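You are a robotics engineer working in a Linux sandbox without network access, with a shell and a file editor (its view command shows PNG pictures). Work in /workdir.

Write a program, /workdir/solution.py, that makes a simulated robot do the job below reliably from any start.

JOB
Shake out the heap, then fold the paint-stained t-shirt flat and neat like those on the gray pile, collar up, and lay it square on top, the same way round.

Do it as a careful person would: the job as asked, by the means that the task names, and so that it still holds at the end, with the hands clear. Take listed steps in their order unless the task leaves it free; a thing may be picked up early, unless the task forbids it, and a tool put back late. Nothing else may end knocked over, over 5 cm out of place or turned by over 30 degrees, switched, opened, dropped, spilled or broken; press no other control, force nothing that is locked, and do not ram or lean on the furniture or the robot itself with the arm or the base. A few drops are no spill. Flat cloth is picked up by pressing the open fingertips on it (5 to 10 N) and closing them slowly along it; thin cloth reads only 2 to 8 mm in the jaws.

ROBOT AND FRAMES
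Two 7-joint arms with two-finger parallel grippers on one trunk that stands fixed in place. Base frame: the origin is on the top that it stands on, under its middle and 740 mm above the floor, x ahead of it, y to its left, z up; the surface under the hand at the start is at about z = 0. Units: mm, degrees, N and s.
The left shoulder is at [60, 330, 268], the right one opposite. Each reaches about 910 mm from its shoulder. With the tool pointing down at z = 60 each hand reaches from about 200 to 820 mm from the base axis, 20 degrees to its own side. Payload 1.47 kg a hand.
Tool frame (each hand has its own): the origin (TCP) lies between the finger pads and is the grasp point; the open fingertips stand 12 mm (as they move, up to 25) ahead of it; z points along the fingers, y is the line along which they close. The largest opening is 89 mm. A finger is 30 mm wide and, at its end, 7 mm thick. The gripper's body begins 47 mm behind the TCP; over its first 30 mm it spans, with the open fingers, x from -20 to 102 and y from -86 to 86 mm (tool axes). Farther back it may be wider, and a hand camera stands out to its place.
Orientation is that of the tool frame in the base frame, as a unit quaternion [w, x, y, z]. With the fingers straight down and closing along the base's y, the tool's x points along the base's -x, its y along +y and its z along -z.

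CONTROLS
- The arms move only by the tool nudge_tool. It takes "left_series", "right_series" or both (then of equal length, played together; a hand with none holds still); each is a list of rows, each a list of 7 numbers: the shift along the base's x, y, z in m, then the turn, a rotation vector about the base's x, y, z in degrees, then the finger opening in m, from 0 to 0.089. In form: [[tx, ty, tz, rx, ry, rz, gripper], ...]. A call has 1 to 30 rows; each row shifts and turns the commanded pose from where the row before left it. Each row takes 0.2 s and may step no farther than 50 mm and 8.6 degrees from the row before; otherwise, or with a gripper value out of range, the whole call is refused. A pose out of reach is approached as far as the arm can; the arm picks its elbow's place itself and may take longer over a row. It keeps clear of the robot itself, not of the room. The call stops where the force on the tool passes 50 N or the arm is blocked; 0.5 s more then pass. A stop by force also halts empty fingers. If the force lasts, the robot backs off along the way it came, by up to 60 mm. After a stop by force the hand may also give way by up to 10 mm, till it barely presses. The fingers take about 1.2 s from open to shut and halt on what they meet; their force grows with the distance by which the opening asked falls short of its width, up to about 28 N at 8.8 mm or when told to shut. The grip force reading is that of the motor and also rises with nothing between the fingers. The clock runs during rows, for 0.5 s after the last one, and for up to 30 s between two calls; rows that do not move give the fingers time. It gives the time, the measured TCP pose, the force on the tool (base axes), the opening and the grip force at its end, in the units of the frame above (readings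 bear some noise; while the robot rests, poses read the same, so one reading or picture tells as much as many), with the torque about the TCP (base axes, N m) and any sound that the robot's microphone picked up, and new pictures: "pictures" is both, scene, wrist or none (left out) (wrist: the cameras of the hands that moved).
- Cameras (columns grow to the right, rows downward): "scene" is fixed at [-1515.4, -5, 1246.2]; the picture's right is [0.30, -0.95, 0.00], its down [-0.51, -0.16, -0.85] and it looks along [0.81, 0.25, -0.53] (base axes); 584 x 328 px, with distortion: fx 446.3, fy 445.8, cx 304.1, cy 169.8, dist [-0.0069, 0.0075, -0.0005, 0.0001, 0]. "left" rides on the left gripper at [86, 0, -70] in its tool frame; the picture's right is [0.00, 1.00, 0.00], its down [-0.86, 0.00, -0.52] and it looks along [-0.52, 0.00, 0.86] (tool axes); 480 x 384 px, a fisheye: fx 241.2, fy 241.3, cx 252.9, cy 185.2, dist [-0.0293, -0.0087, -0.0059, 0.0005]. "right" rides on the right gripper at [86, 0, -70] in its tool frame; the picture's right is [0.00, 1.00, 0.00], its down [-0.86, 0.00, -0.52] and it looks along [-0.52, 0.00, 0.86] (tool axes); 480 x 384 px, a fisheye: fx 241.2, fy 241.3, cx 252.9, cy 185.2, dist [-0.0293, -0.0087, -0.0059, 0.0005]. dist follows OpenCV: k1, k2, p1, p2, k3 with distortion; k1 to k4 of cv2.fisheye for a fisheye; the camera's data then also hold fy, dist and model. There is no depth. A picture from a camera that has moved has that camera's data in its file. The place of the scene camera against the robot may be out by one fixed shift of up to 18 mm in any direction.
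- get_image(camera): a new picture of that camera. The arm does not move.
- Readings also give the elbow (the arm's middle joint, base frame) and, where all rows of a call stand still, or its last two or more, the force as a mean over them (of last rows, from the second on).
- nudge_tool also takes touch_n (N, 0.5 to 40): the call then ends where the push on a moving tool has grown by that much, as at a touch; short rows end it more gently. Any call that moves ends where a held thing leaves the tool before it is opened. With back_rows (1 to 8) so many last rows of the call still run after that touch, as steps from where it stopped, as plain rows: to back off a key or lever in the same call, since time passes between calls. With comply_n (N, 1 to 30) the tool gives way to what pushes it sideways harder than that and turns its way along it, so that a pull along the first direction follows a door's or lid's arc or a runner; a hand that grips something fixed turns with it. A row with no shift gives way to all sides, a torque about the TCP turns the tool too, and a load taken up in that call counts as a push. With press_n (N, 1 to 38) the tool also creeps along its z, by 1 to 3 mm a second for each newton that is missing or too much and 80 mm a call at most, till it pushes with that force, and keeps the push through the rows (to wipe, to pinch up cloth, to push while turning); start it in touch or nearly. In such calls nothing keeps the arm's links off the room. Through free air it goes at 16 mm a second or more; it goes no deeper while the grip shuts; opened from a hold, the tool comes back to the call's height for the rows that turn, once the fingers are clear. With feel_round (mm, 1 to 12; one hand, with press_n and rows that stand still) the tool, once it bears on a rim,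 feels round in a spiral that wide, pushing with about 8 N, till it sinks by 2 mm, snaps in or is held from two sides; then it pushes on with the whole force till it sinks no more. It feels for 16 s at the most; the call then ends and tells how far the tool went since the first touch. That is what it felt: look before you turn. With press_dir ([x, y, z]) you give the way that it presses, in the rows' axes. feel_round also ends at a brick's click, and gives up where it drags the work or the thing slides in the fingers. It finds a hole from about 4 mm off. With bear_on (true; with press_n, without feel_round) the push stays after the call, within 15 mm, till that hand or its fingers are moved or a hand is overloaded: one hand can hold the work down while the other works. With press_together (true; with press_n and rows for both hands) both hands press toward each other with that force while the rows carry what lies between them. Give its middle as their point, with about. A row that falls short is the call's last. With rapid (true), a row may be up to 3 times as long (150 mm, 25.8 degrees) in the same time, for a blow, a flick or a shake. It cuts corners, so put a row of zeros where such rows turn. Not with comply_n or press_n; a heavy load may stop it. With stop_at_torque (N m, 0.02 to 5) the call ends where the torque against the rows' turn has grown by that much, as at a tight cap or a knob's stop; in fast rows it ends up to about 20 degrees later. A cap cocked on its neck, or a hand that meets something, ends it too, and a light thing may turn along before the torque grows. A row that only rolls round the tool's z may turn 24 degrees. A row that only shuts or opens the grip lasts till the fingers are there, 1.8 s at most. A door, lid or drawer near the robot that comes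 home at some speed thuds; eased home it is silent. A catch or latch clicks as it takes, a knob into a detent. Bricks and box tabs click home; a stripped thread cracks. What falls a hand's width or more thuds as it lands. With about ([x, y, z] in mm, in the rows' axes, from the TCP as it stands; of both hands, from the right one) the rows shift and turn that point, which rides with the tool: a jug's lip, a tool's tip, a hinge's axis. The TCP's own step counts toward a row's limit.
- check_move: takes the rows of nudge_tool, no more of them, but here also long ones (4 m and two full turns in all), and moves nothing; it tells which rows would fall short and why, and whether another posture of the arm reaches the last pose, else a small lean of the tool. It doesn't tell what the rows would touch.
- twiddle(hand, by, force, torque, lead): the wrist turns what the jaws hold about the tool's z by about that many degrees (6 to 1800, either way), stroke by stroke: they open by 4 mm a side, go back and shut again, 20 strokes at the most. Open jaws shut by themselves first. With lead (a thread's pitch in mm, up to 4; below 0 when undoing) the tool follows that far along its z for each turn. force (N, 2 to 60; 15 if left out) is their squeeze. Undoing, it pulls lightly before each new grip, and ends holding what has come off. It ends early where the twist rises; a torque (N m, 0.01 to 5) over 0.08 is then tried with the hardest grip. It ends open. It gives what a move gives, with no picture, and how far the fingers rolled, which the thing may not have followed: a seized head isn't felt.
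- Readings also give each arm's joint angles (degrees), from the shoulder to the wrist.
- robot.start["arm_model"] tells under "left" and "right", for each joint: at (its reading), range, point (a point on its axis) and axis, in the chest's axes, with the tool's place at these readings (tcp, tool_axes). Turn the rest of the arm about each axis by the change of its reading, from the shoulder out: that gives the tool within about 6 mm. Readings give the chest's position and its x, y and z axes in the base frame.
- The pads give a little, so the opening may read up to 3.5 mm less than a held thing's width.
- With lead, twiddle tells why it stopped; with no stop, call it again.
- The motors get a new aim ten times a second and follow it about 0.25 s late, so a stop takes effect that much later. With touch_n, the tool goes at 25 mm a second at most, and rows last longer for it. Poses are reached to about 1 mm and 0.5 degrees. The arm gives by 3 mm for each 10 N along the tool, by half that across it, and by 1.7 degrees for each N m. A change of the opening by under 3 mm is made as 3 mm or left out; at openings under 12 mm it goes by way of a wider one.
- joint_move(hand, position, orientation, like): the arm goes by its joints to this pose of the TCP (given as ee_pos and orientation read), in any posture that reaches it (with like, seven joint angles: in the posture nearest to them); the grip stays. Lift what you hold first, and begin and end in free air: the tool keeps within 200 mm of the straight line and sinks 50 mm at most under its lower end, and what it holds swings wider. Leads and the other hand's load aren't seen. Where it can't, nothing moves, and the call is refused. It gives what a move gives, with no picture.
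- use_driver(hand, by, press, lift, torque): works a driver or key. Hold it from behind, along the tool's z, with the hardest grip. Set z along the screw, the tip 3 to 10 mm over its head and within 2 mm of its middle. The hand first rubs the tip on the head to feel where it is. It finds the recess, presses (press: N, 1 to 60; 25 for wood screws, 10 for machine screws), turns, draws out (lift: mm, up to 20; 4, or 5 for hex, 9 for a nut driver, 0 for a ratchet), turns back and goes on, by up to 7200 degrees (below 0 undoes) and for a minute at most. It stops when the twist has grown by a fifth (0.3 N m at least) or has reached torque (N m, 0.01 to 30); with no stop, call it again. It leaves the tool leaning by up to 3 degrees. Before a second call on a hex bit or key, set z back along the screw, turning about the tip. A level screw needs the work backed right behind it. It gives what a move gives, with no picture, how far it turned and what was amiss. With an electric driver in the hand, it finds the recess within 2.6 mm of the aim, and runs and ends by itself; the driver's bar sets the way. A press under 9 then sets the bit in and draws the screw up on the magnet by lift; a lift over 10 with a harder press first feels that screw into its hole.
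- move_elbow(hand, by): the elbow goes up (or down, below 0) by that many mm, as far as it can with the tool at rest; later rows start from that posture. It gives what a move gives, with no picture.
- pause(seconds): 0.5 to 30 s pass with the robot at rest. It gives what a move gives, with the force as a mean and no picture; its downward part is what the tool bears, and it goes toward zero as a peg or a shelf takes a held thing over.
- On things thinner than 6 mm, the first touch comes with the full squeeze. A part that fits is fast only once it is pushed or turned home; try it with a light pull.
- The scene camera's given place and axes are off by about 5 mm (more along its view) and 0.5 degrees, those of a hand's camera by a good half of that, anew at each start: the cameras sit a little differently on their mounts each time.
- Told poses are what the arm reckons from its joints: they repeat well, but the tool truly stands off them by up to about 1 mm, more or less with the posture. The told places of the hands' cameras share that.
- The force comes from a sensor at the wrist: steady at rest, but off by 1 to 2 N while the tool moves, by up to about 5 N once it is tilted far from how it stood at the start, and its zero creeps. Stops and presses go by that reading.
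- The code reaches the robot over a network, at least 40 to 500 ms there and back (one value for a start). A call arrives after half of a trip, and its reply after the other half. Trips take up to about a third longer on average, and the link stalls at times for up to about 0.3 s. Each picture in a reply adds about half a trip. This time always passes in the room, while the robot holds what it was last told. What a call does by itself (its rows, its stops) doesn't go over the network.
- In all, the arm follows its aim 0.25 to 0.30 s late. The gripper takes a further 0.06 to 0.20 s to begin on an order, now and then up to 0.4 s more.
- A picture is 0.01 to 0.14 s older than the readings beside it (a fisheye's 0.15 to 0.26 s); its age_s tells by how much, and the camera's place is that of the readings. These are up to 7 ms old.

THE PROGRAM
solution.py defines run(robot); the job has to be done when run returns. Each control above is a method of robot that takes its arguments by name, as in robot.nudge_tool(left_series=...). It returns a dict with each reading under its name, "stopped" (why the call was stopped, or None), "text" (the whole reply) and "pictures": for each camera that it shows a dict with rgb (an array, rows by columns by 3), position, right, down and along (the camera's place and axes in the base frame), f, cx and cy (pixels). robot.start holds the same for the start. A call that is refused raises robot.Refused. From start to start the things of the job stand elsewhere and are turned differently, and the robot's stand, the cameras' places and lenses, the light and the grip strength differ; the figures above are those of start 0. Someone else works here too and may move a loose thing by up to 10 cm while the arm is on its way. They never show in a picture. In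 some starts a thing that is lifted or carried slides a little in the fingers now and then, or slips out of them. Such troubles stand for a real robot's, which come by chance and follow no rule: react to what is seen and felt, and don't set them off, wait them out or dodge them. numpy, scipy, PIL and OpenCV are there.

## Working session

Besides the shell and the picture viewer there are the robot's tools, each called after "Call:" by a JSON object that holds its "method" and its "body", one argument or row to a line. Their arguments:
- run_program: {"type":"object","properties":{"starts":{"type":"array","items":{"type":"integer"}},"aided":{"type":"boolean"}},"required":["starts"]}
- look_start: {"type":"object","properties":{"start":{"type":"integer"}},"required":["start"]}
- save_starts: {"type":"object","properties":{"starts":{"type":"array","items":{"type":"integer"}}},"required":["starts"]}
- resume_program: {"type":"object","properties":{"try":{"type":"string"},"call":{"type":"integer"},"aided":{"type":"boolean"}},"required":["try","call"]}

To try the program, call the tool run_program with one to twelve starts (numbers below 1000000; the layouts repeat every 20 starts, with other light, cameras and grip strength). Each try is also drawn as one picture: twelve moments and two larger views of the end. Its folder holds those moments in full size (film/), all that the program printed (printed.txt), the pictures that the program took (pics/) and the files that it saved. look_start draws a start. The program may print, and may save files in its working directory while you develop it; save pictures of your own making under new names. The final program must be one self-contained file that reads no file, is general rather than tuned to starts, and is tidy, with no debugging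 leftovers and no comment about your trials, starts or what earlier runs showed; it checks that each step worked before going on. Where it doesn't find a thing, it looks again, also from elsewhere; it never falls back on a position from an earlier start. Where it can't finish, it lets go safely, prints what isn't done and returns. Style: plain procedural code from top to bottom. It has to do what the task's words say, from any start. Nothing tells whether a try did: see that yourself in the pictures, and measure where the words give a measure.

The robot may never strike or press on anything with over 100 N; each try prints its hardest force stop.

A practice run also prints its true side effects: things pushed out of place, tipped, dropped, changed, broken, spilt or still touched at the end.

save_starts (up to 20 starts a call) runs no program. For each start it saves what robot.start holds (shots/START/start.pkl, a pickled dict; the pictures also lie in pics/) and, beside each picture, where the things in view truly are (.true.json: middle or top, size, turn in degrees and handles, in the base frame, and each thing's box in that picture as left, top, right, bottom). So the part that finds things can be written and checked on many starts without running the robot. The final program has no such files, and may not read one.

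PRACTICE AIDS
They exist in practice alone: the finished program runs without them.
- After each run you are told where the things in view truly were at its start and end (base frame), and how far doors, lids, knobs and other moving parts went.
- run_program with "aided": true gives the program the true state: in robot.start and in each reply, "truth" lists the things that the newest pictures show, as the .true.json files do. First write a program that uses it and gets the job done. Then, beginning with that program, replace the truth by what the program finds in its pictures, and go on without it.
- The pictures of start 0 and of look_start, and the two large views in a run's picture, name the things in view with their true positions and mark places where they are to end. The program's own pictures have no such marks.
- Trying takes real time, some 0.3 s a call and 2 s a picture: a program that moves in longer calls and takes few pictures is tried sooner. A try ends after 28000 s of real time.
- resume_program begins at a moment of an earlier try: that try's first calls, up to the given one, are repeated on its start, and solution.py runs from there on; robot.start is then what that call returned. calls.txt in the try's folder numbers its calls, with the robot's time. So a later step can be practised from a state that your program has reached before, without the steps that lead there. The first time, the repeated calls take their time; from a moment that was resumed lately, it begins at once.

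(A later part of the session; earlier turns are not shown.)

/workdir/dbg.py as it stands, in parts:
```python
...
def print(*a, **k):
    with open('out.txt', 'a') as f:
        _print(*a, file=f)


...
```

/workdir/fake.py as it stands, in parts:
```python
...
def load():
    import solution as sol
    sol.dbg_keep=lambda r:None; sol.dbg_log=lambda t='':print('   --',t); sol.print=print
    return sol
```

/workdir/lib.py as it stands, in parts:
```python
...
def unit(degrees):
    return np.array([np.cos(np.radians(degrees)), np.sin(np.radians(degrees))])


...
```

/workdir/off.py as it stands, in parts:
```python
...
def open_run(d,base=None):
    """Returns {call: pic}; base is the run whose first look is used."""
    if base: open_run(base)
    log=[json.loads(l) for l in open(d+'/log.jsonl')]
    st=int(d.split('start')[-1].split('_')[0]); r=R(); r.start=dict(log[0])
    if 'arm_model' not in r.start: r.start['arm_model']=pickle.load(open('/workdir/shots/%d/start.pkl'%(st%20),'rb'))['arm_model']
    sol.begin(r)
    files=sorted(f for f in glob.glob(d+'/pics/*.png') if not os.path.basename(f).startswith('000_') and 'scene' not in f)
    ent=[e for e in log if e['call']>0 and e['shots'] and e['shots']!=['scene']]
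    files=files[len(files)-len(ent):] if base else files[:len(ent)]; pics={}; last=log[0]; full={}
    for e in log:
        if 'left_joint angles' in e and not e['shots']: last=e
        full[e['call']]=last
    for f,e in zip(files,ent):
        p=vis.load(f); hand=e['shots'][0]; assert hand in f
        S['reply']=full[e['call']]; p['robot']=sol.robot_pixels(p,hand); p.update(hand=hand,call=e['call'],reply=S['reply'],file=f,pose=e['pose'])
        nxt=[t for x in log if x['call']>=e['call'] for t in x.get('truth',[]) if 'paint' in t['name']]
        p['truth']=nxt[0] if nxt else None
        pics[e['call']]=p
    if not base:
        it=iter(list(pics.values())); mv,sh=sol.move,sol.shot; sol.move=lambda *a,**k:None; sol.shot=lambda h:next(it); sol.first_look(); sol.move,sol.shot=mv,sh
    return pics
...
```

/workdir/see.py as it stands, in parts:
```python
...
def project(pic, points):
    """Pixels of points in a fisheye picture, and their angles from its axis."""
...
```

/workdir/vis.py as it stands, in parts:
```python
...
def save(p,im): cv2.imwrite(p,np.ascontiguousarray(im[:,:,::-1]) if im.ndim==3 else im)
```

```bash
cd /workdir; cat > sm.py <<'E'
import sys,re,numpy as np
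for d in sys.argv[1:]:
    print('=====',d); out=[]; gap=None; tr=None
    for l in open(d+'/out.txt'):
        l=l.rstrip()
        if l.startswith('gap'): gap=l.split(); continue
        m=re.search(r't=([\d.]+)',l)
        if 'truth' in l: tr=l; continue
        if gap: out.append('G%s(%s)'%(gap[1],gap[3])); gap=None
        if 'shut' in l:
            w=re.findall(r'\[(-?\d+), (-?\d+), (-?\d+)\] w=([\d.]+)',l); out.append('p#%s@%d:'%(re.search(r'#(\d+)',l)[1],float(m[1]))+'/'.join('lr'[i]+x[3] for i,x in enumerate(w) if int(x[2])<70))
        elif 'drawn' in l: out.append('D'+l.split()[1][:-2])
        elif 'ribs' in l: out.append('rb%s/%s'%tuple(l.split()[1:3]))
        elif 'turn ' in l: out.append('T'+l.split()[1][0])
        elif 'held fit' in l: out.append('HELD'+re.sub(r'\s+',' ',l[11:]))
        elif 'flat fit' in l: out.append('\n  FLAT'+re.sub(r'\s+',' ',l[11:].split('layout')[0]))
        elif 'strip' in l: out.append('\n  STRIP'+re.sub(r'\s+',' ',l[8:]).replace('.0',''))
        elif 'failed' in l or 'square' in l or 'Not done' in l: out.append('\n !!'+l[:110]+'\n')
        elif 'over' in l or 'half' in l or 'short' in l or 'REFUSED' in l or 'hem top' in l: out.append(l.strip())
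        elif 'TIGHT' in l: out.append('TIGHT')
    print(' '.join(out)[:3800])
E
python sm.py runs/025_start{64,75,62,65,66,67}
```

```text
===== runs/025_start64
p#11@18:l8.1 p#18@40:r4.5 D510 p#26@64:l5.9 G718(1.6) rb41/20 Tl p#40@105:l4.5 G542(3.4) HELD [ 323. -436. 92.] 672.0 4004.0 rb88/576 
  FLAT [ 317. -428. 91.] 3048.0 stains 0.0  hem top 12.0 639.0 p#57@143:l3.6/r6.7 G639(1.7) rb98/349 
  FLAT [ 403. -413. 101.] 0.0 stains 1152.0  hem top -4.0 659.0 p#72@176:l5.3/r6.4 G647(1.7) 
  STRIP [ 455. -415. 94.] [-130, -131, -132, -132, -131, -130, -129, -126, -126, -127, -126, -127, -125, -124, -123] [132, nan, 129, 126, 125, 126, 126, 127, 124, 123, 121, 122, 123, 124, 125] 251.5 [13, 13, 12, 12, 13] [691, 688, 686, 687, 692] 2440 half 78.0 p#89@209:l7.6/r7.3 short 0.0 rb171/215 over [15.18107374 19.87517937] axis 171.0 -2.8624049819721193
===== runs/025_start75
p#10@14:l8.4 p#17@40:r6.0 D536 p#26@63:l4.4 G702(1.6) rb135/339 Tl p#39@90:l4.8 G659(2.6) rb0/247 Tr p#53@113:r3.6 G739(1.0) rb46/70 Tl p#66@136:l3.6 G458(2.0) HELD [ 332. -458. 94.] 4824.0 11272.0 rb91/192 Tl p#83@169:l4.4 G736(1.8) 
 !!A step failed: the shirt does not open out
 p#109@209:l6.0 p#116@235:r6.0 D542 p#124@254:l2.8 G640(1.6) rb0/226 Tr p#136@280:r4.8 G744(2.5) rb36/15 Tl p#149@308:l4.0 G512(2.1) HELD [ 314. -421. 91.] 544.0 3932.0 rb89/443 
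  FLAT [ 312. -406. 89.] 10024.0 stains 792.0  hem top -1.0 622.0 p#165@346:l6.0/r3.6 G635(1.9) rb102/920 
  FLAT [ 412. -417. 103.] 0.0 stains 0.0  hem top -8.0 664.0 p#181@374:l3.6/r3.6 G649(1.9) rb102/805 
  FLAT [ 408. -412. 102.] 0.0 stains 1196.0  hem top -8.0 662.0 p#195@404:l4.8/r4.0 G647(1.9) 
  STRIP [ 474. -426. 95.] [-112, -113, -112, -112, -115, -116, -117, -116, -118, -117, -116, -115, -115, -112, -109] [148, 146, 143, 142, 143, 142, 142, 141, 138, 137, 138, 136, 137, 142, 139] 255 [-4, -4, -4, -5, -3] [679, 673, 672, 670, 670] 2612 half 85.0 p#211@434:l6.8/r7.2 short 28.0 rb7/304 over [17.25827683 21.96504398] axis 7.0 11.309931487265999
===== runs/025_start62
p#11@14:l7.6 p#18@35:r4.6 D576 p#26@58:l4.2 G714(1.7) rb45/149 Tl p#39@85:l4.9 G519(1.7) HELD [ 305. -445. 87.] 0.0 2932.0 rb87/519 
  FLAT [ 309. -442. 87.] 48.0 stains 1152.0  hem top 2.0 651.4017857142857 p#55@113:l3.4/r4.2 G654(1.5) 
 !!A step failed: stopped in row 13 (left hand): the force on the tool passed its limit at 50 N (the readings are
 p#80@151:l1.9 p#87@173:r4.2 D588 p#95@193:l6.5 G704(2.6) rb133/420 Tl p#108@216:l4.6 G682(2.8) rb177/309 Tr p#123@241:r4.6 G732(1.2) rb50/33 Tl p#136@264:l4.6 G483(2.0) HELD [ 279. -492. 86.] 3460.0 11280.0 rb90/500 
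  FLAT [ 295. -500. 87.] 12364.0 stains 0.0  hem top 79.0 647.0 p#153@295:l4.2/r6.1 G566(2.1) rb99/200 
  FLAT [ 369. -442. 98.] 252.0 stains 1152.0  hem top -2.0 651.4017857142857 
 !!A step failed: stopped in row 11 (left hand): the force on the tool passed its limit at 50 N (the readings are
 p#183@339:l6.1 p#190@360:r7.2 D472 p#198@381:l6.1 G626(2.6) rb142/90 Tl p#212@409:l5.7 G569(1.6) rb177/76 Tr p#226@433:r0.0 p#230@447:r2.7 G739(0.7) rb45/44 Tl p#243@470:l4.6
===== runs/025_start65
p#10@16:l8.9 p#17@39:r4.3 D570 p#26@65:l6.0 G669(1.5) rb0/0 Tl p#37@88:l4.1 G497(2.0) HELD [ 345. -442. 94.] 1420.0 7116.0 rb94/396 
  FLAT [ 351. -441. 95.] 7080.0 stains 652.0  hem top 29.0 638.0 p#53@120:l4.1/r4.1 G635(1.9) rb102/412 
  FLAT [ 416. -390. 104.] 0.0 stains 0.0  hem top 1.0 656.0 p#70@156:l4.3/r5.3 G639(2.1) rb101/373 
  FLAT [ 400. -414. 102.] 0.0 stains 992.0  hem top 0.0 656.0 p#85@187:l4.1/r4.1 G640(2.2) 
  STRIP [ 460. -422. 94.] [-128, -129, -130, -130, -131, -128, -125, -124, -124, -129, -130, -129, -127, -122, -119] [136, nan, 133, 134, 133, 134, 134, 135, 124, 125, 123, 126, 125, 128, 127] 257 [12, 13, 13, 12, 12] [683, 678, 674, 675, 677] 2504 half 92.0 p#102@228:l7.7/r7.2 short 0.0 rb5/276 over [ 1.80386967 28.8616442 ] axis 5.0 4.537774645278489 
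 !!The shirt does not lie square on the pile.
 p#112@253:l7.2 p#125@278:l7.2 p#132@304:r6.0 D480 p#140@325:l3.1 G689(2.4) rb179/296 Tr p#156@355:r6.7 G671(1.8) rb35/79 Tl p#171@387:l5.3 G432(1.9) HELD [ 309. -512. 88.] 3388.0 7484.0 rb83/259 
  FLAT [ 321. -517. 89.] 17020.0 stains 1236.0  
 !!A step failed: the shirt does not lie flat
 p#199@434:l4.3 p#206@456:r4.3 D434 p#215@482:r4.1
===== runs/025_start66
p#11@21:l9.5 p#18@45:r3.9 D528 p#26@67:l6.4 G650(2.7) rb0/0 Tl 
 !!A step failed: no cloth within reach of the left hand
 p#51@115:l7.6 p#58@144:r5.3 D532 p#66@166:l6.4 G680(1.8) rb45/10 Tl p#79@199:l4.8 G417(2.3) rb16/41 Tl p#98@235:l3.1 G703(2.7) rb120/47 Tl p#116@274:l3.6 G388(1.6) rb14/93 Tl p#132@308:l4.8 G684(1.8) 
 !!A step failed: the shirt does not open out
 p#159@356:l5.6 p#166@381:r3.1 D548 p#174@408:l6.4 G669(2.0) rb1/202 Tr p#189@442:r6.7 G719(2.2) rb50/12 Tl p#202@470:l4.5
===== runs/025_start67
p#11@15:l12.0 p#18@39:r4.8 D534 p#26@57:l7.2 G634(1.6) rb148/116 Tl p#37@85:l4.5 G564(2.5) rb179/307 Tr p#50@108:r5.1 G688(1.5) rb51/26 Tl p#63@136:l5.1 G440(2.4) HELD [ 418. -380. 93.] 16000.0 10596.0 rb16/337 Tr p#80@166:r4.8 G752(1.7) 
 !!A step failed: the shirt does not open out
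 p#105@204:l6.9 p#112@230:r9.3 D352 p#121@254:r4.5 D476 p#129@273:l8.4 G606(1.6) rb0/0 Tl 
 !!A step failed: no cloth within reach of the left hand
 p#154@314:l3.9 p#161@341:r6.0 D364 p#170@365:r7.2 D480 p#178@389:l4.5 G653(1.7) rb126/29 Tl p#192@416:l4.5 G478(1.6) HELD [ 462. -332. 110.] 14848.0 15296.0 rb20/397 Tr p#208@448:r6.0 G528(-0.1)
```

```bash
cd /workdir && python sm.py runs/025_start{70,73,74,76,77,78}
```

```text
===== runs/025_start70
p#11@16:l10.0 p#18@39:r4.8 D570 p#26@62:l4.5 G711(2.0) rb44/109 Tl p#39@86:l4.0 G527(1.9) HELD [ 321. -407. 92.] 516.0 4328.0 rb94/367 
  FLAT [ 315. -407. 92.] 3732.0 stains 136.0  hem top 1.0 634.0 p#56@123:l5.2/r4.0 G645(2.1) rb99/640 
  FLAT [ 387. -418. 98.] 0.0 stains 0.0  hem top -2.0 654.0 p#72@154:l5.2/r6.8 G640(2.1) rb99/361 
  FLAT [ 385. -407. 99.] 0.0 stains 1044.0  hem top -5.0 657.0 p#85@180:l4.5/r4.5 G639(1.8) 
  STRIP [ 454. -419. 93.] [-126, -126, -126, -128, -129, -130, -131, -130, -130, -125, -124, -123, -123, -122, -121] [130, nan, 127, 126, 127, 126, 126, 125, 130, 129, 128, 128, 129, 130, 131] 254 [4, 5, 8, 9, 7] [680, 679, 678, 681, 686] 2572 half 92.0 p#104@215:l8.0/r7.2 short 62.0 rb18/250 over [27.34347373 27.98271132] axis 18.0 16.504357155704184 
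 !!The shirt does not lie square on the pile.
 p#116@245:l6.8 p#129@268:l4.5 p#136@291:r4.0 D552 p#144@310:l4.8 G700(2.2) rb137/322 Tl p#157@334:l4.8 G644(1.8) rb177/214 Tr p#170@358:r4.5 G755(1.4) rb48/63 Tl p#183@385:l6.5 G462(1.6) HELD [ 331. -463. 86.] 3992.0 15840.0 TIGHT rb86/419 
  FLAT [ 334. -464. 88.] 14372.0 stains 0.0  hem top 73.0 634.0 p#199@415:l4.0/r7.5 G566(2.6) rb96/394 
  FLAT [ 383. -413. 97.] 132.0 stains 1044.0  hem top -2.0 654.0
===== runs/025_start73
p#11@15:l4.8 p#18@39:r9.0 D396 p#27@67:r6.7 D532 p#35@86:l6.4 G655(2.0) rb0/0 Tl 
 !!A step failed: no cloth within reach of the left hand
 p#60@130:l9.3 p#67@152:r7.0 D504 p#75@172:l3.5 G652(2.0) rb0/0 Tl p#88@201:l4.5 G524(2.0) rb93/56 Tl p#101@231:l5.8 G600(1.8) rb0/0 Tl p#114@259:l5.8 G508(2.0) rb4/268 Tr p#130@290:r6.4 G680(1.9) 
 !!A step failed: the shirt does not open out
 p#158@334:l6.4 p#165@360:r3.8 D546 p#173@383:l6.4 G687(2.0) rb143/250 Tl p#189@417:l4.8 G627(0.9)
===== runs/025_start74
p#10@15:l8.7 p#17@38:r4.7 D504 p#26@57:l4.7 G659(1.8) rb40/150 Tl p#39@82:l4.0 G483(2.1) HELD [ 328. -456. 92.] 3104.0 6624.0 rb89/389 
  FLAT [ 324. -449. 92.] 7016.0 stains 876.0  hem top 25.0 638.0 p#55@118:l5.3/r3.1 G639(1.6) rb117/194 
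  FLAT [ 392. -381. 101.] 10304.0 stains 0.0  hem top 18.0 655.0 p#71@154:l4.3/r4.0 G649(1.7) rb83/89 
  FLAT [ 236. -409. 88.] 2896.0 stains 704.0  hem top 5.0 660.0 p#87@183:l4.0/r5.3 G660(1.5) 
  STRIP [ 501. -407. 100.] [-0, -65, -64, -68, -55, -58, -81, -110, -140, -143, -140, -137, -135, -130, -121] [118, nan, 125, 122, 125, 126, 126, 127, 120, 121, 121, 122, 123, 126, 127] 242.5 [58, 53, 17, 7, 9] [693, 689, 690, 690, 693] 2184 p#105@216:l6.8/r1.9 G628(1.7) rb117/156 
  FLAT [ 293. -430. 98.] 17688.0 stains 120.0  
 !!A step failed: the shirt does not lie flat
 p#129@254:l3.1 p#136@280:r5.9 D456 p#144@302:l7.1 G594(2.5) rb142/30 Tl p#156@330:l4.0 G410(1.6) rb29/516 Tl p#175@360:l4.0 G558(1.6) rb0/0 Tl 
 !!A step failed: no cloth within reach of the left hand
 p#202@406:l7.8 p#209@432:r5.9 TIGHT TIGHT 
 !!A step failed: stopped in row 3 (right hand): the arm was blocked (upper arm on something outside); the comman
 TIGHT 
 !!A step failed: stopped in row 2 (right hand): the arm was blocked (upper arm on something outside); the comman
 TIGHT 
 !!A step failed: stopped in row 2 (right hand): the arm was blocked (upper arm on something outside); the comman
 TIGHT 
 !!A step failed: stopped in row 2 (right hand): the arm was blocked (upper arm on something outside); the comman
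 TIGHT 
 !!A step failed: stopped in row 2 (right hand): the arm was blocked (upper arm on something outside); the comman
 TIGHT TIGHT 
 !!A step failed: stopped in row 2 (right hand): the arm was blocked (upper arm on something outside); the comman
 TIGHT 
 !!A step failed: stopped in row 2 (right hand): the arm was blocked (upper arm on something outside); the comman
 TIGHT 
 !!A step failed: stopped in row 2 (right hand): the arm was blocked (upper arm on something outside); the comman
 
 !!Not done: the shirt is not folded neatly on the pile.

===== runs/025_start76
p#11@16:l31.2 p#15@28:l8.2 p#22@52:r5.5 D524 p#30@71:l6.2 G646(2.3) rb88/72 Tl p#42@96:l4.7 G448(1.7) rb0/0 Tl 
 !!A step failed: no cloth within reach of the left hand
 p#65@143:l4.3 p#72@166:r7.4 D406 p#81@195:r7.4 D508 p#89@219:l6.2 G680(2.1) rb0/0 Tl p#102@249:l5.9 G507(1.7) HELD [ 473. -332. 112.] 12244.0 12692.0 rb25/848 Tl p#118@280:l3.5 G700(2.3) rb0/0 Tl p#132@307:l3.5 G521(2.2) HELD [ 257. -538. 85.] 18000.0 18228.0 rb7/432 Tr p#149@337:r5.9 G724(2.3) 
 !!A step failed: the shirt does not open out
 p#174@376:l12.1 p#181@398:r6.6 D454 p#189@422:l7.0 G587(1.8) rb45/27 Tl p#201@451:l5.5
===== runs/025_start77
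p#11@16:l4.1 p#18@41:r6.1 D458 p#26@64:l4.8 G659(2.2) rb0/0 Tl 
 !!A step failed: no cloth within reach of the left hand
 p#52@105:l13.6 p#59@133:r4.1 D550 p#67@155:l6.1 G691(2.1) rb113/23 Tl p#80@178:l4.1 G489(2.0) HELD [ 263. -458. 86.] 200.0 10512.0 rb91/202 
  FLAT [ 258. -455. 86.] 12668.0 stains 132.0  hem top 76.0 638.0 p#97@217:l4.1/r6.5 G574(2.1) rb103/386 
  FLAT [ 405. -399. 102.] 0.0 stains 0.0  hem top 1.0 657.0 p#113@246:l4.1/r4.1 G640(1.6) rb100/279 
  FLAT [ 389. -416. 101.] 0.0 stains 1108.0  hem top -2.0 658.0 p#127@273:l4.4/r4.1 G637(1.7) 
  STRIP [ 466. -412. 95.] [-114, -119, -120, -122, -121, -120, -123, -122, -124, -127, -126, -127, -127, -126, -127] [134, nan, 133, 132, 135, 132, 130, 131, 126, 127, 125, 124, 125, 124, 123] 252 [17, 19, 21, 17, 15] [690, 686, 685, 685, 687] 2704 half 92.0 p#143@303:l6.5/r7.5 short 0.0 rb172/262 over [32.92939229 26.76842951] axis 172.0 -10.713124815949143 
 !!The shirt does not lie square on the pile.
 p#153@328:l8.5 p#167@353:l7.5 p#174@378:r7.1 D534 p#182@400:l5.4 G677(2.3) rb0/274 Tr p#195@424:r4.4 G709(1.6) rb47/15 Tl p#207@450:l4.4 G475(1.6) HELD [ 327. -448. 89.] 112.0 5852.0
===== runs/025_start78
p#11@17:l35.8 p#15@28:l25.3 p#19@52:l27.2 
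 !!A step failed: stopped in row 5 (left hand): the held thing left the tool; the commanded pose is now the measu
 p#33@73:l35.8 p#37@83:l7.7 p#44@108:r5.8 D564 p#52@130:l5.8 G728(1.6) rb41/33 Tl p#66@156:l3.8 G513(2.0) HELD [ 280. -429. 86.] 1296.0 15452.0 rb90/245 
  FLAT [ 260. -412. 83.] 7984.0 stains 768.0  hem top 19.0 614.0 p#83@186:l4.5/r2.9 G549(1.5) rb104/540 
  FLAT [ 392. -413. 99.] 13512.0 stains 0.0  hem top 78.0 657.0 p#101@223:l4.8/r3.8 G647(1.9) ["left hand out of reach, approached as far as the arm can: row 6 (row 6: the arm would meet the robot's body; short by 28.0 mm and 1.0 degrees)", 'stops so far: 1', "stopped in row 6 (left hand): the arm was blocked (arm near the robot's body); the commanded pose is now the measured one"] 
 !!A step failed: stopped in row 6 (left hand): the arm was blocked (arm near the robot's body); the commanded po
 p#137@273:l3.8 p#144@301:r6.4 D556 p#152@325:l3.8 G697(2.1) rb138/439 Tl p#165@350:l3.8 G658(1.8) rb179/334 Tr p#179@380:r6.7 G741(2.4) rb50/65 Tl p#194@411:l4.8 G432(2.2) HELD [ 359. -488. 93.] 8876.0 12592.0 rb91/334 Tl p#211@445:l3.8 G719(2.0) 
 !!A step failed: the shirt does not open out
```

```bash
cd /workdir && cat pv.py; ls runs/025_start64 runs/025_start64/pics | tr '\n' ' '
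```

```text
"""python pv.py RUN... : pile before | after, in the pile's own frame, with the true box."""
import sys, glob, json, numpy as np, cv2, vis, solution as sol
def rect(f, box, z):
    p=vis.load(f); A,B=np.meshgrid(np.arange(230,-230,-.8),np.arange(190,-190,-.8),indexing='ij')
    P=box[:2]+A[...,None]*sol.unit(box[2])+B[...,None]*sol.unit(box[2]+90)
    u,v,_=sol.project(p,np.dstack([P,np.full_like(A,z)]))
    im=cv2.remap(p['rgb'],u.astype(np.float32),v.astype(np.float32),cv2.INTER_CUBIC).astype(np.float32)
    g=np.median(im[200:380,150:320].reshape(-1,3),0); im=np.clip((im/g-1)*260+165,0,255).astype(np.uint8)
    for m,c in ((0,(255,255,0)),(25,(255,0,0))):
        cv2.rectangle(im,(int((190-143-m)/.8),int((230-186-m)/.8)),(int((190+143+m)/.8),int((230+186+m)/.8)),c,1)
    return im
ims=[]
for d in sys.argv[1:]:
    st=int(d.split('start')[-1].split('_')[0])
    T=json.load(open('shots/%d/pics/000_scene.true.json'%(st%20)))['things']; t=max((t for t in T if 'folded' in t['name']),key=lambda t:t['centre'][2])
    box=np.array([*t['centre'][:2],t['yaw']-90]); F=sorted(glob.glob(d+'/pics/*left.png'))
    near=[f for f in F if np.hypot(*(np.array(json.load(open(f[:-4]+'.json'))['position'][:2])-box[:2]))<110]
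    if len(sys.argv)<4: ims.append(rect(near[-2],box,46))
    im=rect(near[-1],box,60); cv2.putText(im,d.split('/')[-1],(4,16),0,0.55,(255,255,0),1); ims.append(im)
while len(ims)>4 and len(ims)%4: ims.append(ims[0]*0)
vis.save('v/m.png',np.vstack([np.hstack(ims[i:i+4]) for i in range(0,len(ims),4)]))
runs/025_start64: calls.txt d009_tip.png d016_tip.png d023_drawn.png d024_tip.png d036_laid.png d038_tip.png d051_held.png d055_flat.png d070_flat.png d084_strip.png d097_end.png film film.png log.jsonl out.txt pics printed.txt solution.py  runs/025_start64/pics: 000_left.json 000_left.png 000_right.json 000_right.png 000_scene.json 000_scene.png 002_left.json 002_left.png 003_right.json 003_right.png 006_left.json 006_left.png 007_right.json 007_right.png 011_left.json 011_left.png 021_right.json 021_right.png 031_left.json 031_left.png 032_left.json 032_left.png 044_scene.json 044_scene.png 046_left.json 046_left.png 047_right.json 047_right.png 050_left.json 050_left.png 064_scene.json 064_scene.png 066_left.json 066_left.png 067_right.json 067_right.png 071_left.json 071_left.png 072_right.json 072_right.png 086_scene.json 086_scene.png 090_left.json 090_left.png 091_right.json 091_right.png 101_scene.json 101_scene.png 106_left.json 106_left.png 107_right.json 107_right.png 109_left.json 109_left.png 116_scene.json 116_scene.png 121_scene.json 121_scene.png 122_left.json 122_left.png 
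```

View /workdir/runs/025_start64/film.png

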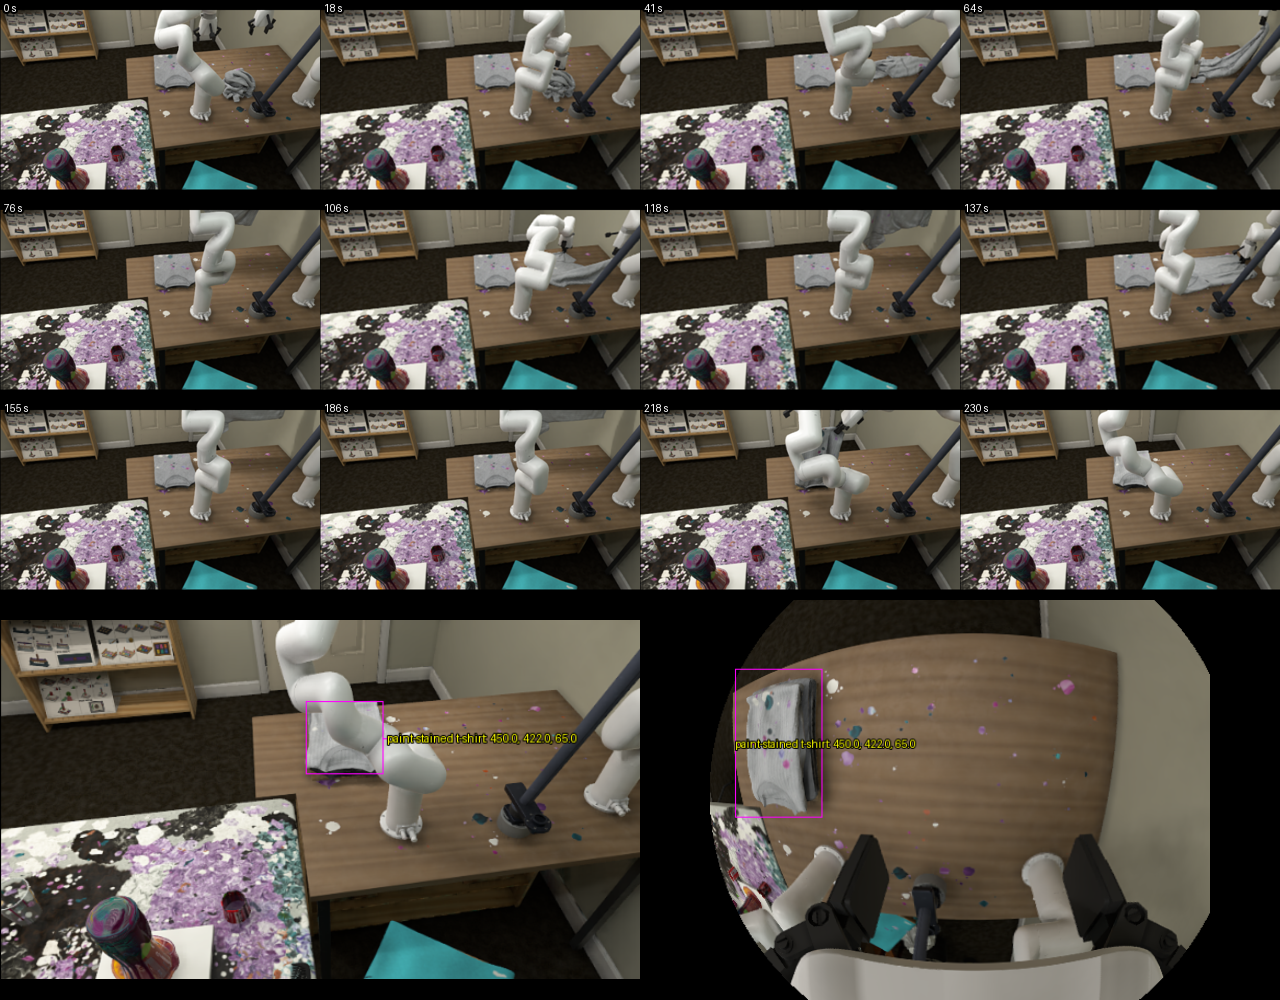

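```bash
cd /workdir && cat > pv2.py <<'E'
"""python pv2.py RUN... : every stacking outcome in the pile's own frame, with the true box."""
import sys, glob, json, os, numpy as np, cv2, vis, solution as sol
def rect(f, box, z):
    p=vis.load(f); A,B=np.meshgrid(np.arange(230,-230,-.9),np.arange(190,-190,-.9),indexing='ij')
    P=box[:2]+A[...,None]*sol.unit(box[2])+B[...,None]*sol.unit(box[2]+90)
    u,v,_=sol.project(p,np.dstack([P,np.full_like(A,z)]))
    im=cv2.remap(p['rgb'],u.astype(np.float32),v.astype(np.float32),cv2.INTER_CUBIC).astype(np.float32)
    g=np.median(im[200:340,150:280].reshape(-1,3),0); im=np.clip((im/g-1)*260+165,0,255).astype(np.uint8)
    for m,c in ((0,(255,255,0)),(25,(255,0,0))):
        cv2.rectangle(im,(int((190-143-m)/.9),int((230-186-m)/.9)),(int((190+143+m)/.9),int((230+186+m)/.9)),c,1)
    return im
ims=[]
for d in sys.argv[1:]:
    st=int(d.split('start')[-1].split('_')[0])
    T=json.load(open('shots/%d/pics/000_scene.true.json'%(st%20)))['things']; t=max((t for t in T if 'folded' in t['name']),key=lambda t:t['centre'][2])
    box=np.array([*t['centre'][:2],t['yaw']-90])
    log=[json.loads(l) for l in open(d+'/log.jsonl')]
    files=sorted(f for f in glob.glob(d+'/pics/*.png') if not os.path.basename(f).startswith('000_') and 'scene' not in f)
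    ent=[e for e in log if e['call']>0 and e['shots'] and e['shots']!=['scene']]
    if len(files)>len(ent)+1: files=files[len(files)-len(ent):]
    fm={e['call']:(f,e) for f,e in zip(files,ent)}
    for g in sorted(glob.glob(d+'/d*_end.png')):
        c=int(os.path.basename(g)[1:4]); f,e=fm[c]
        im=rect(f,box,60); cv2.putText(im,d.split('/')[-1]+' #%d'%c,(4,16),0,0.55,(255,255,0),1); ims.append(im)
        for x in e.get('truth',[]):
            if 'paint' in x['name']: print(st,c,{k:v for k,v in x.items() if k not in('box','name')},'| pile',t['centre'],t['yaw'],t.get('size'))
n=3
while len(ims)%n: ims.append(ims[0]*0)
for k in range(0,len(ims),6):
    vis.save('v/m%s.png'%(k//6 or ''),np.vstack([np.hstack(ims[i:i+n]) for i in range(k,min(k+6,len(ims)),n)]))
E
python pv2.py runs/025_start{64,75,65,70,77} runs/022_start5
```

```text
64 97 {'centre': [450.0, 422.0, 65.0], 'corners': [[262.0, 324.0, 61.0], [591.0, 288.0, 78.0], [608.0, 533.0, 69.0], [308.0, 584.0, 36.0]], 'top_z': 94.0, 'own_corners': [[336.0, 395.0, 50.0], [309.0, 492.0, 62.0], [353.0, 397.0, 80.0], [377.0, 410.0, 74.0]], 'lies_open': 0.26, 'neck': [274.0, 451.0, 50.0]} | pile [444.0, 421.0, 38.0] 87.0 [286.0, 372.0, 20.0]
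75 221 {'centre': [436.0, 477.0, 66.0], 'corners': [[254.0, 579.0, 69.0], [282.0, 353.0, 58.0], [604.0, 374.0, 77.0], [563.0, 624.0, 63.0]], 'top_z': 97.0, 'own_corners': [[339.0, 421.0, 57.0], [325.0, 521.0, 52.0], [338.0, 420.0, 73.0], [382.0, 469.0, 56.0]], 'lies_open': 0.25, 'neck': [262.0, 464.0, 50.0]} | pile [437.0, 470.0, 38.0] 102.0 [286.0, 372.0, 20.0]
65 110 {'centre': [423.0, 458.0, 63.0], 'corners': [[238.0, 563.0, 68.0], [264.0, 326.0, 57.0], [597.0, 356.0, 80.0], [569.0, 597.0, 76.0]], 'top_z': 88.0, 'own_corners': [[302.0, 366.0, 54.0], [278.0, 564.0, 50.0], [308.0, 431.0, 58.0], [346.0, 428.0, 61.0]], 'lies_open': 0.27, 'neck': [241.0, 446.0, 49.0]} | pile [425.0, 461.0, 38.0] 94.0 [286.0, 372.0, 20.0]
70 114 {'centre': [420.0, 519.0, 63.0], 'corners': [[232.0, 612.0, 42.0], [307.0, 342.0, 68.0], [607.0, 444.0, 76.0], [540.0, 682.0, 70.0]], 'top_z': 91.0, 'own_corners': [[306.0, 400.0, 52.0], [304.0, 564.0, 67.0], [281.0, 500.0, 50.0], [349.0, 468.0, 62.0]], 'lies_open': 0.29, 'neck': [258.0, 446.0, 50.0]} | pile [429.0, 507.0, 38.0] 106.0 [286.0, 372.0, 20.0]
77 151 {'centre': [431.0, 496.0, 64.0], 'corners': [[248.0, 382.0, 63.0], [574.0, 353.0, 75.0], [608.0, 595.0, 60.0], [316.0, 670.0, 53.0]], 'top_z': 90.0, 'own_corners': [[297.0, 421.0, 61.0], [337.0, 597.0, 61.0], [319.0, 529.0, 62.0], [331.0, 526.0, 63.0]], 'lies_open': 0.29, 'neck': [254.0, 521.0, 46.0]} | pile [441.0, 502.0, 38.0] 79.0 [286.0, 372.0, 20.0]
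5 45 {'centre': [437.0, 462.0, 66.0], 'corners': [[265.0, 591.0, 50.0], [272.0, 338.0, 70.0], [596.0, 356.0, 64.0], [588.0, 588.0, 70.0]], 'top_z': 93.0, 'own_corners': [[320.0, 390.0, 51.0], [329.0, 535.0, 57.0], [343.0, 406.0, 85.0], [352.0, 487.0, 60.0]], 'lies_open': 0.26, 'neck': [261.0, 445.0, 50.0]} | pile [425.0, 461.0, 38.0] 94.0 [286.0, 372.0, 20.0]
```

View /workdir/v/m.png

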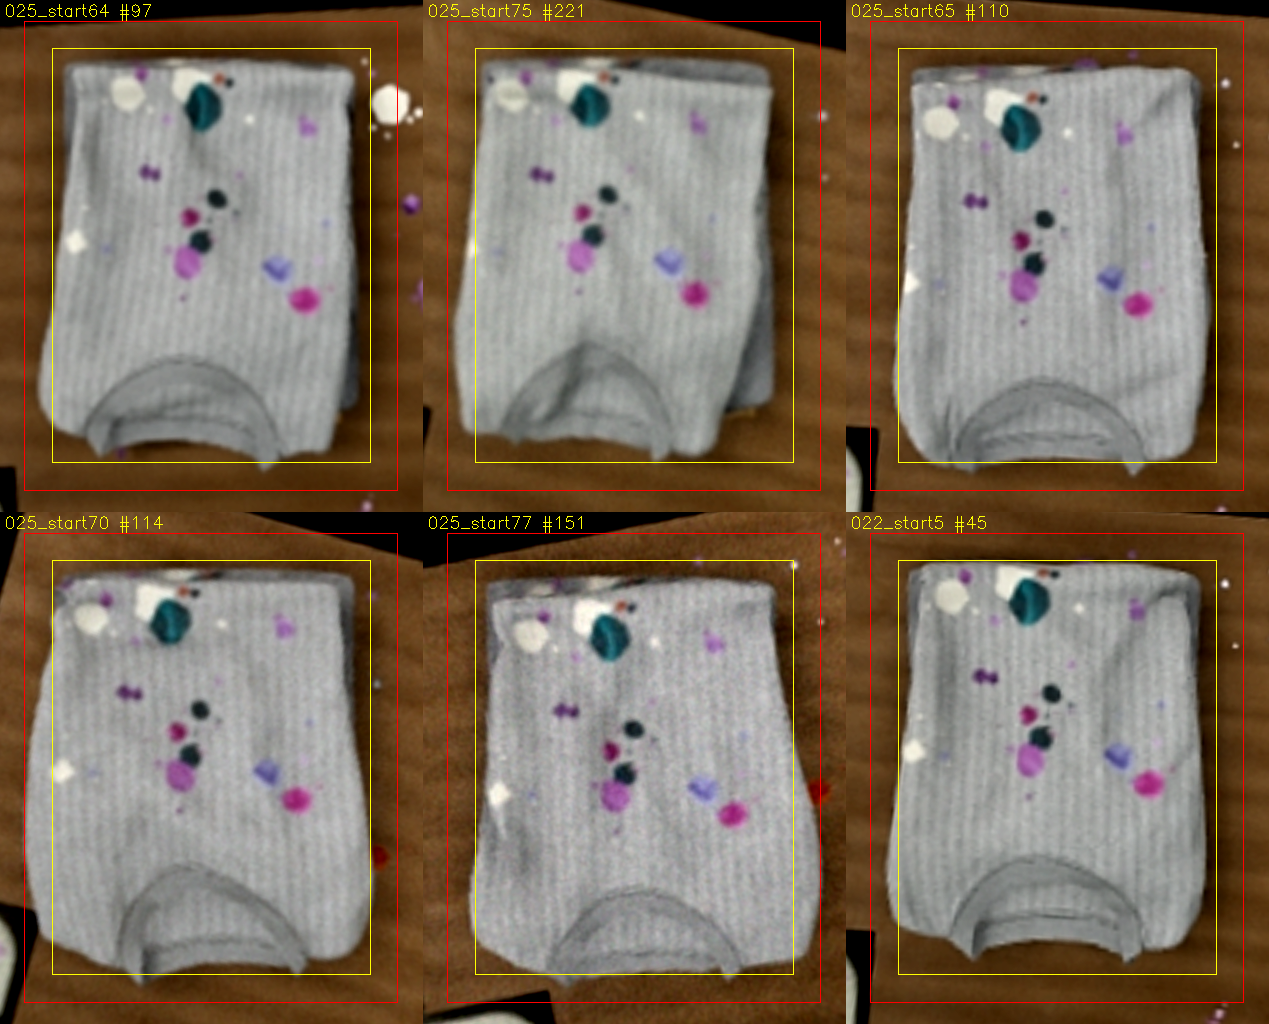

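```bash
cd /workdir && python - <<'E'
import cv2,glob,numpy as np,re,os
def first(s,pat,n=0): return sorted(glob.glob('runs/025_start%d/d*_%s.png'%(s,pat)))[n]
ims=[]
for s in (66,73,77,65):
    for f in (first(s,'drawn',1 if s==73 else 0),first(s,'laid')):
        im=cv2.imread(f); cv2.putText(im,'%d %s'%(s,os.path.basename(f)),(2,314),0,0.5,(0,255,255),1); ims.append(im)
cv2.imwrite('v/m.png',np.vstack([np.hstack(ims[i:i+2]) for i in range(0,len(ims),2)]))
E
for s in 66 73 77 65; do echo == $s; grep -v "^gap" runs/025_start$s/out.txt | sed 's/ wall=[0-9]*//; s/ F=\[[^]]*\]//g' | cut -c1-150 | awk '/drawn/{c=1} c{print} /turn/{if(c)exit}'; done
```

```text
== 66
   drawn 528.0
   shut #26 t=67.2 | l [454, 96, 0] w=6.4 ff=20 | r [430, -410, 310] w=3.9 ff=24
   truth #32 [[572, 74, 400], [587, 246, 667], [590, 259, 687], [593, -371, 681], [543, -27, 579]] open 0.17 top 702.0 down
   truth #34 [[305, 80, 2], [278, 255, 241], [298, 259, 250], [327, -372, 245], [245, -29, 154]] open 0.17 top 268.0 down
   ribs 0 0
   turn left 643
== 73
   drawn 396.0
   truth #25 [[331, -20, 4], [492, -292, 2], [441, -355, 21], [349, -188, 59], [368, -394, 31]] open 0.21 top 97.0 down
   shut #27 t=67.6 | l [380, 460, 490] w=89.0 ff=0 | r [334, -38, 0] w=6.7 ff=7
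   truth #32 [[443, -398, 313], [372, -165, 26], [442, 60, 1], [526, -164, 1], [468, 65, 10]] open 0.24 top 336.0 down
   drawn 532.0
   shut #35 t=86.9 | l [422, 102, 0] w=6.4 ff=20 | r [430, -410, 310] w=5.8 ff=4
   swivel right -5 [ 8. 31.] joint j1 -3 err 1.0
   truth #41 [[602, -357, 695], [596, -85, 353], [596, 313, 644], [655, 47, 414], [618, 314, 680]] open 0.15 top 711.0 down
   truth #43 [[341, -359, 250], [370, -110, 2], [275, 311, 212], [365, 37, 1], [315, 312, 227]] open 0.14 top 279.0 up
   ribs 0 0
   turn left 655
== 77
   drawn 458.0
   shut #26 t=64.3 | l [432, 28, 0] w=4.8 ff=9 | r [430, -410, 310] w=5.1 ff=28
   truth #33 [[554, 46, 376], [600, 279, 678], [562, 172, 589], [598, -362, 671], [642, -129, 590]] open 0.18 top 695.0 up
   truth #35 [[302, 44, 2], [299, 280, 238], [254, 167, 162], [324, -363, 236], [342, -131, 136]] open 0.19 top 265.0 up
   truth #36 [[302, 44, 2], [299, 279, 238], [256, 167, 166], [324, -363, 236], [338, -132, 131]] open 0.18 top 266.0 up
   ribs 0 0
   turn left 659
== 65
   drawn 570.0
   shut #26 t=65.3 | l [366, 140, 0] w=6.0 ff=13 | r [430, -410, 310] w=4.3 ff=28
   truth #30 [[601, -363, 687], [575, -99, 341], [601, 305, 614], [614, -24, 329], [625, 277, 556]] open 0.14 top 709.0 down
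   truth #32 [[337, -365, 246], [384, -119, 2], [278, 302, 178], [458, -21, 1], [311, 276, 105]] open 0.2 top 278.0 up
   ribs 0 0
   turn left 669
```

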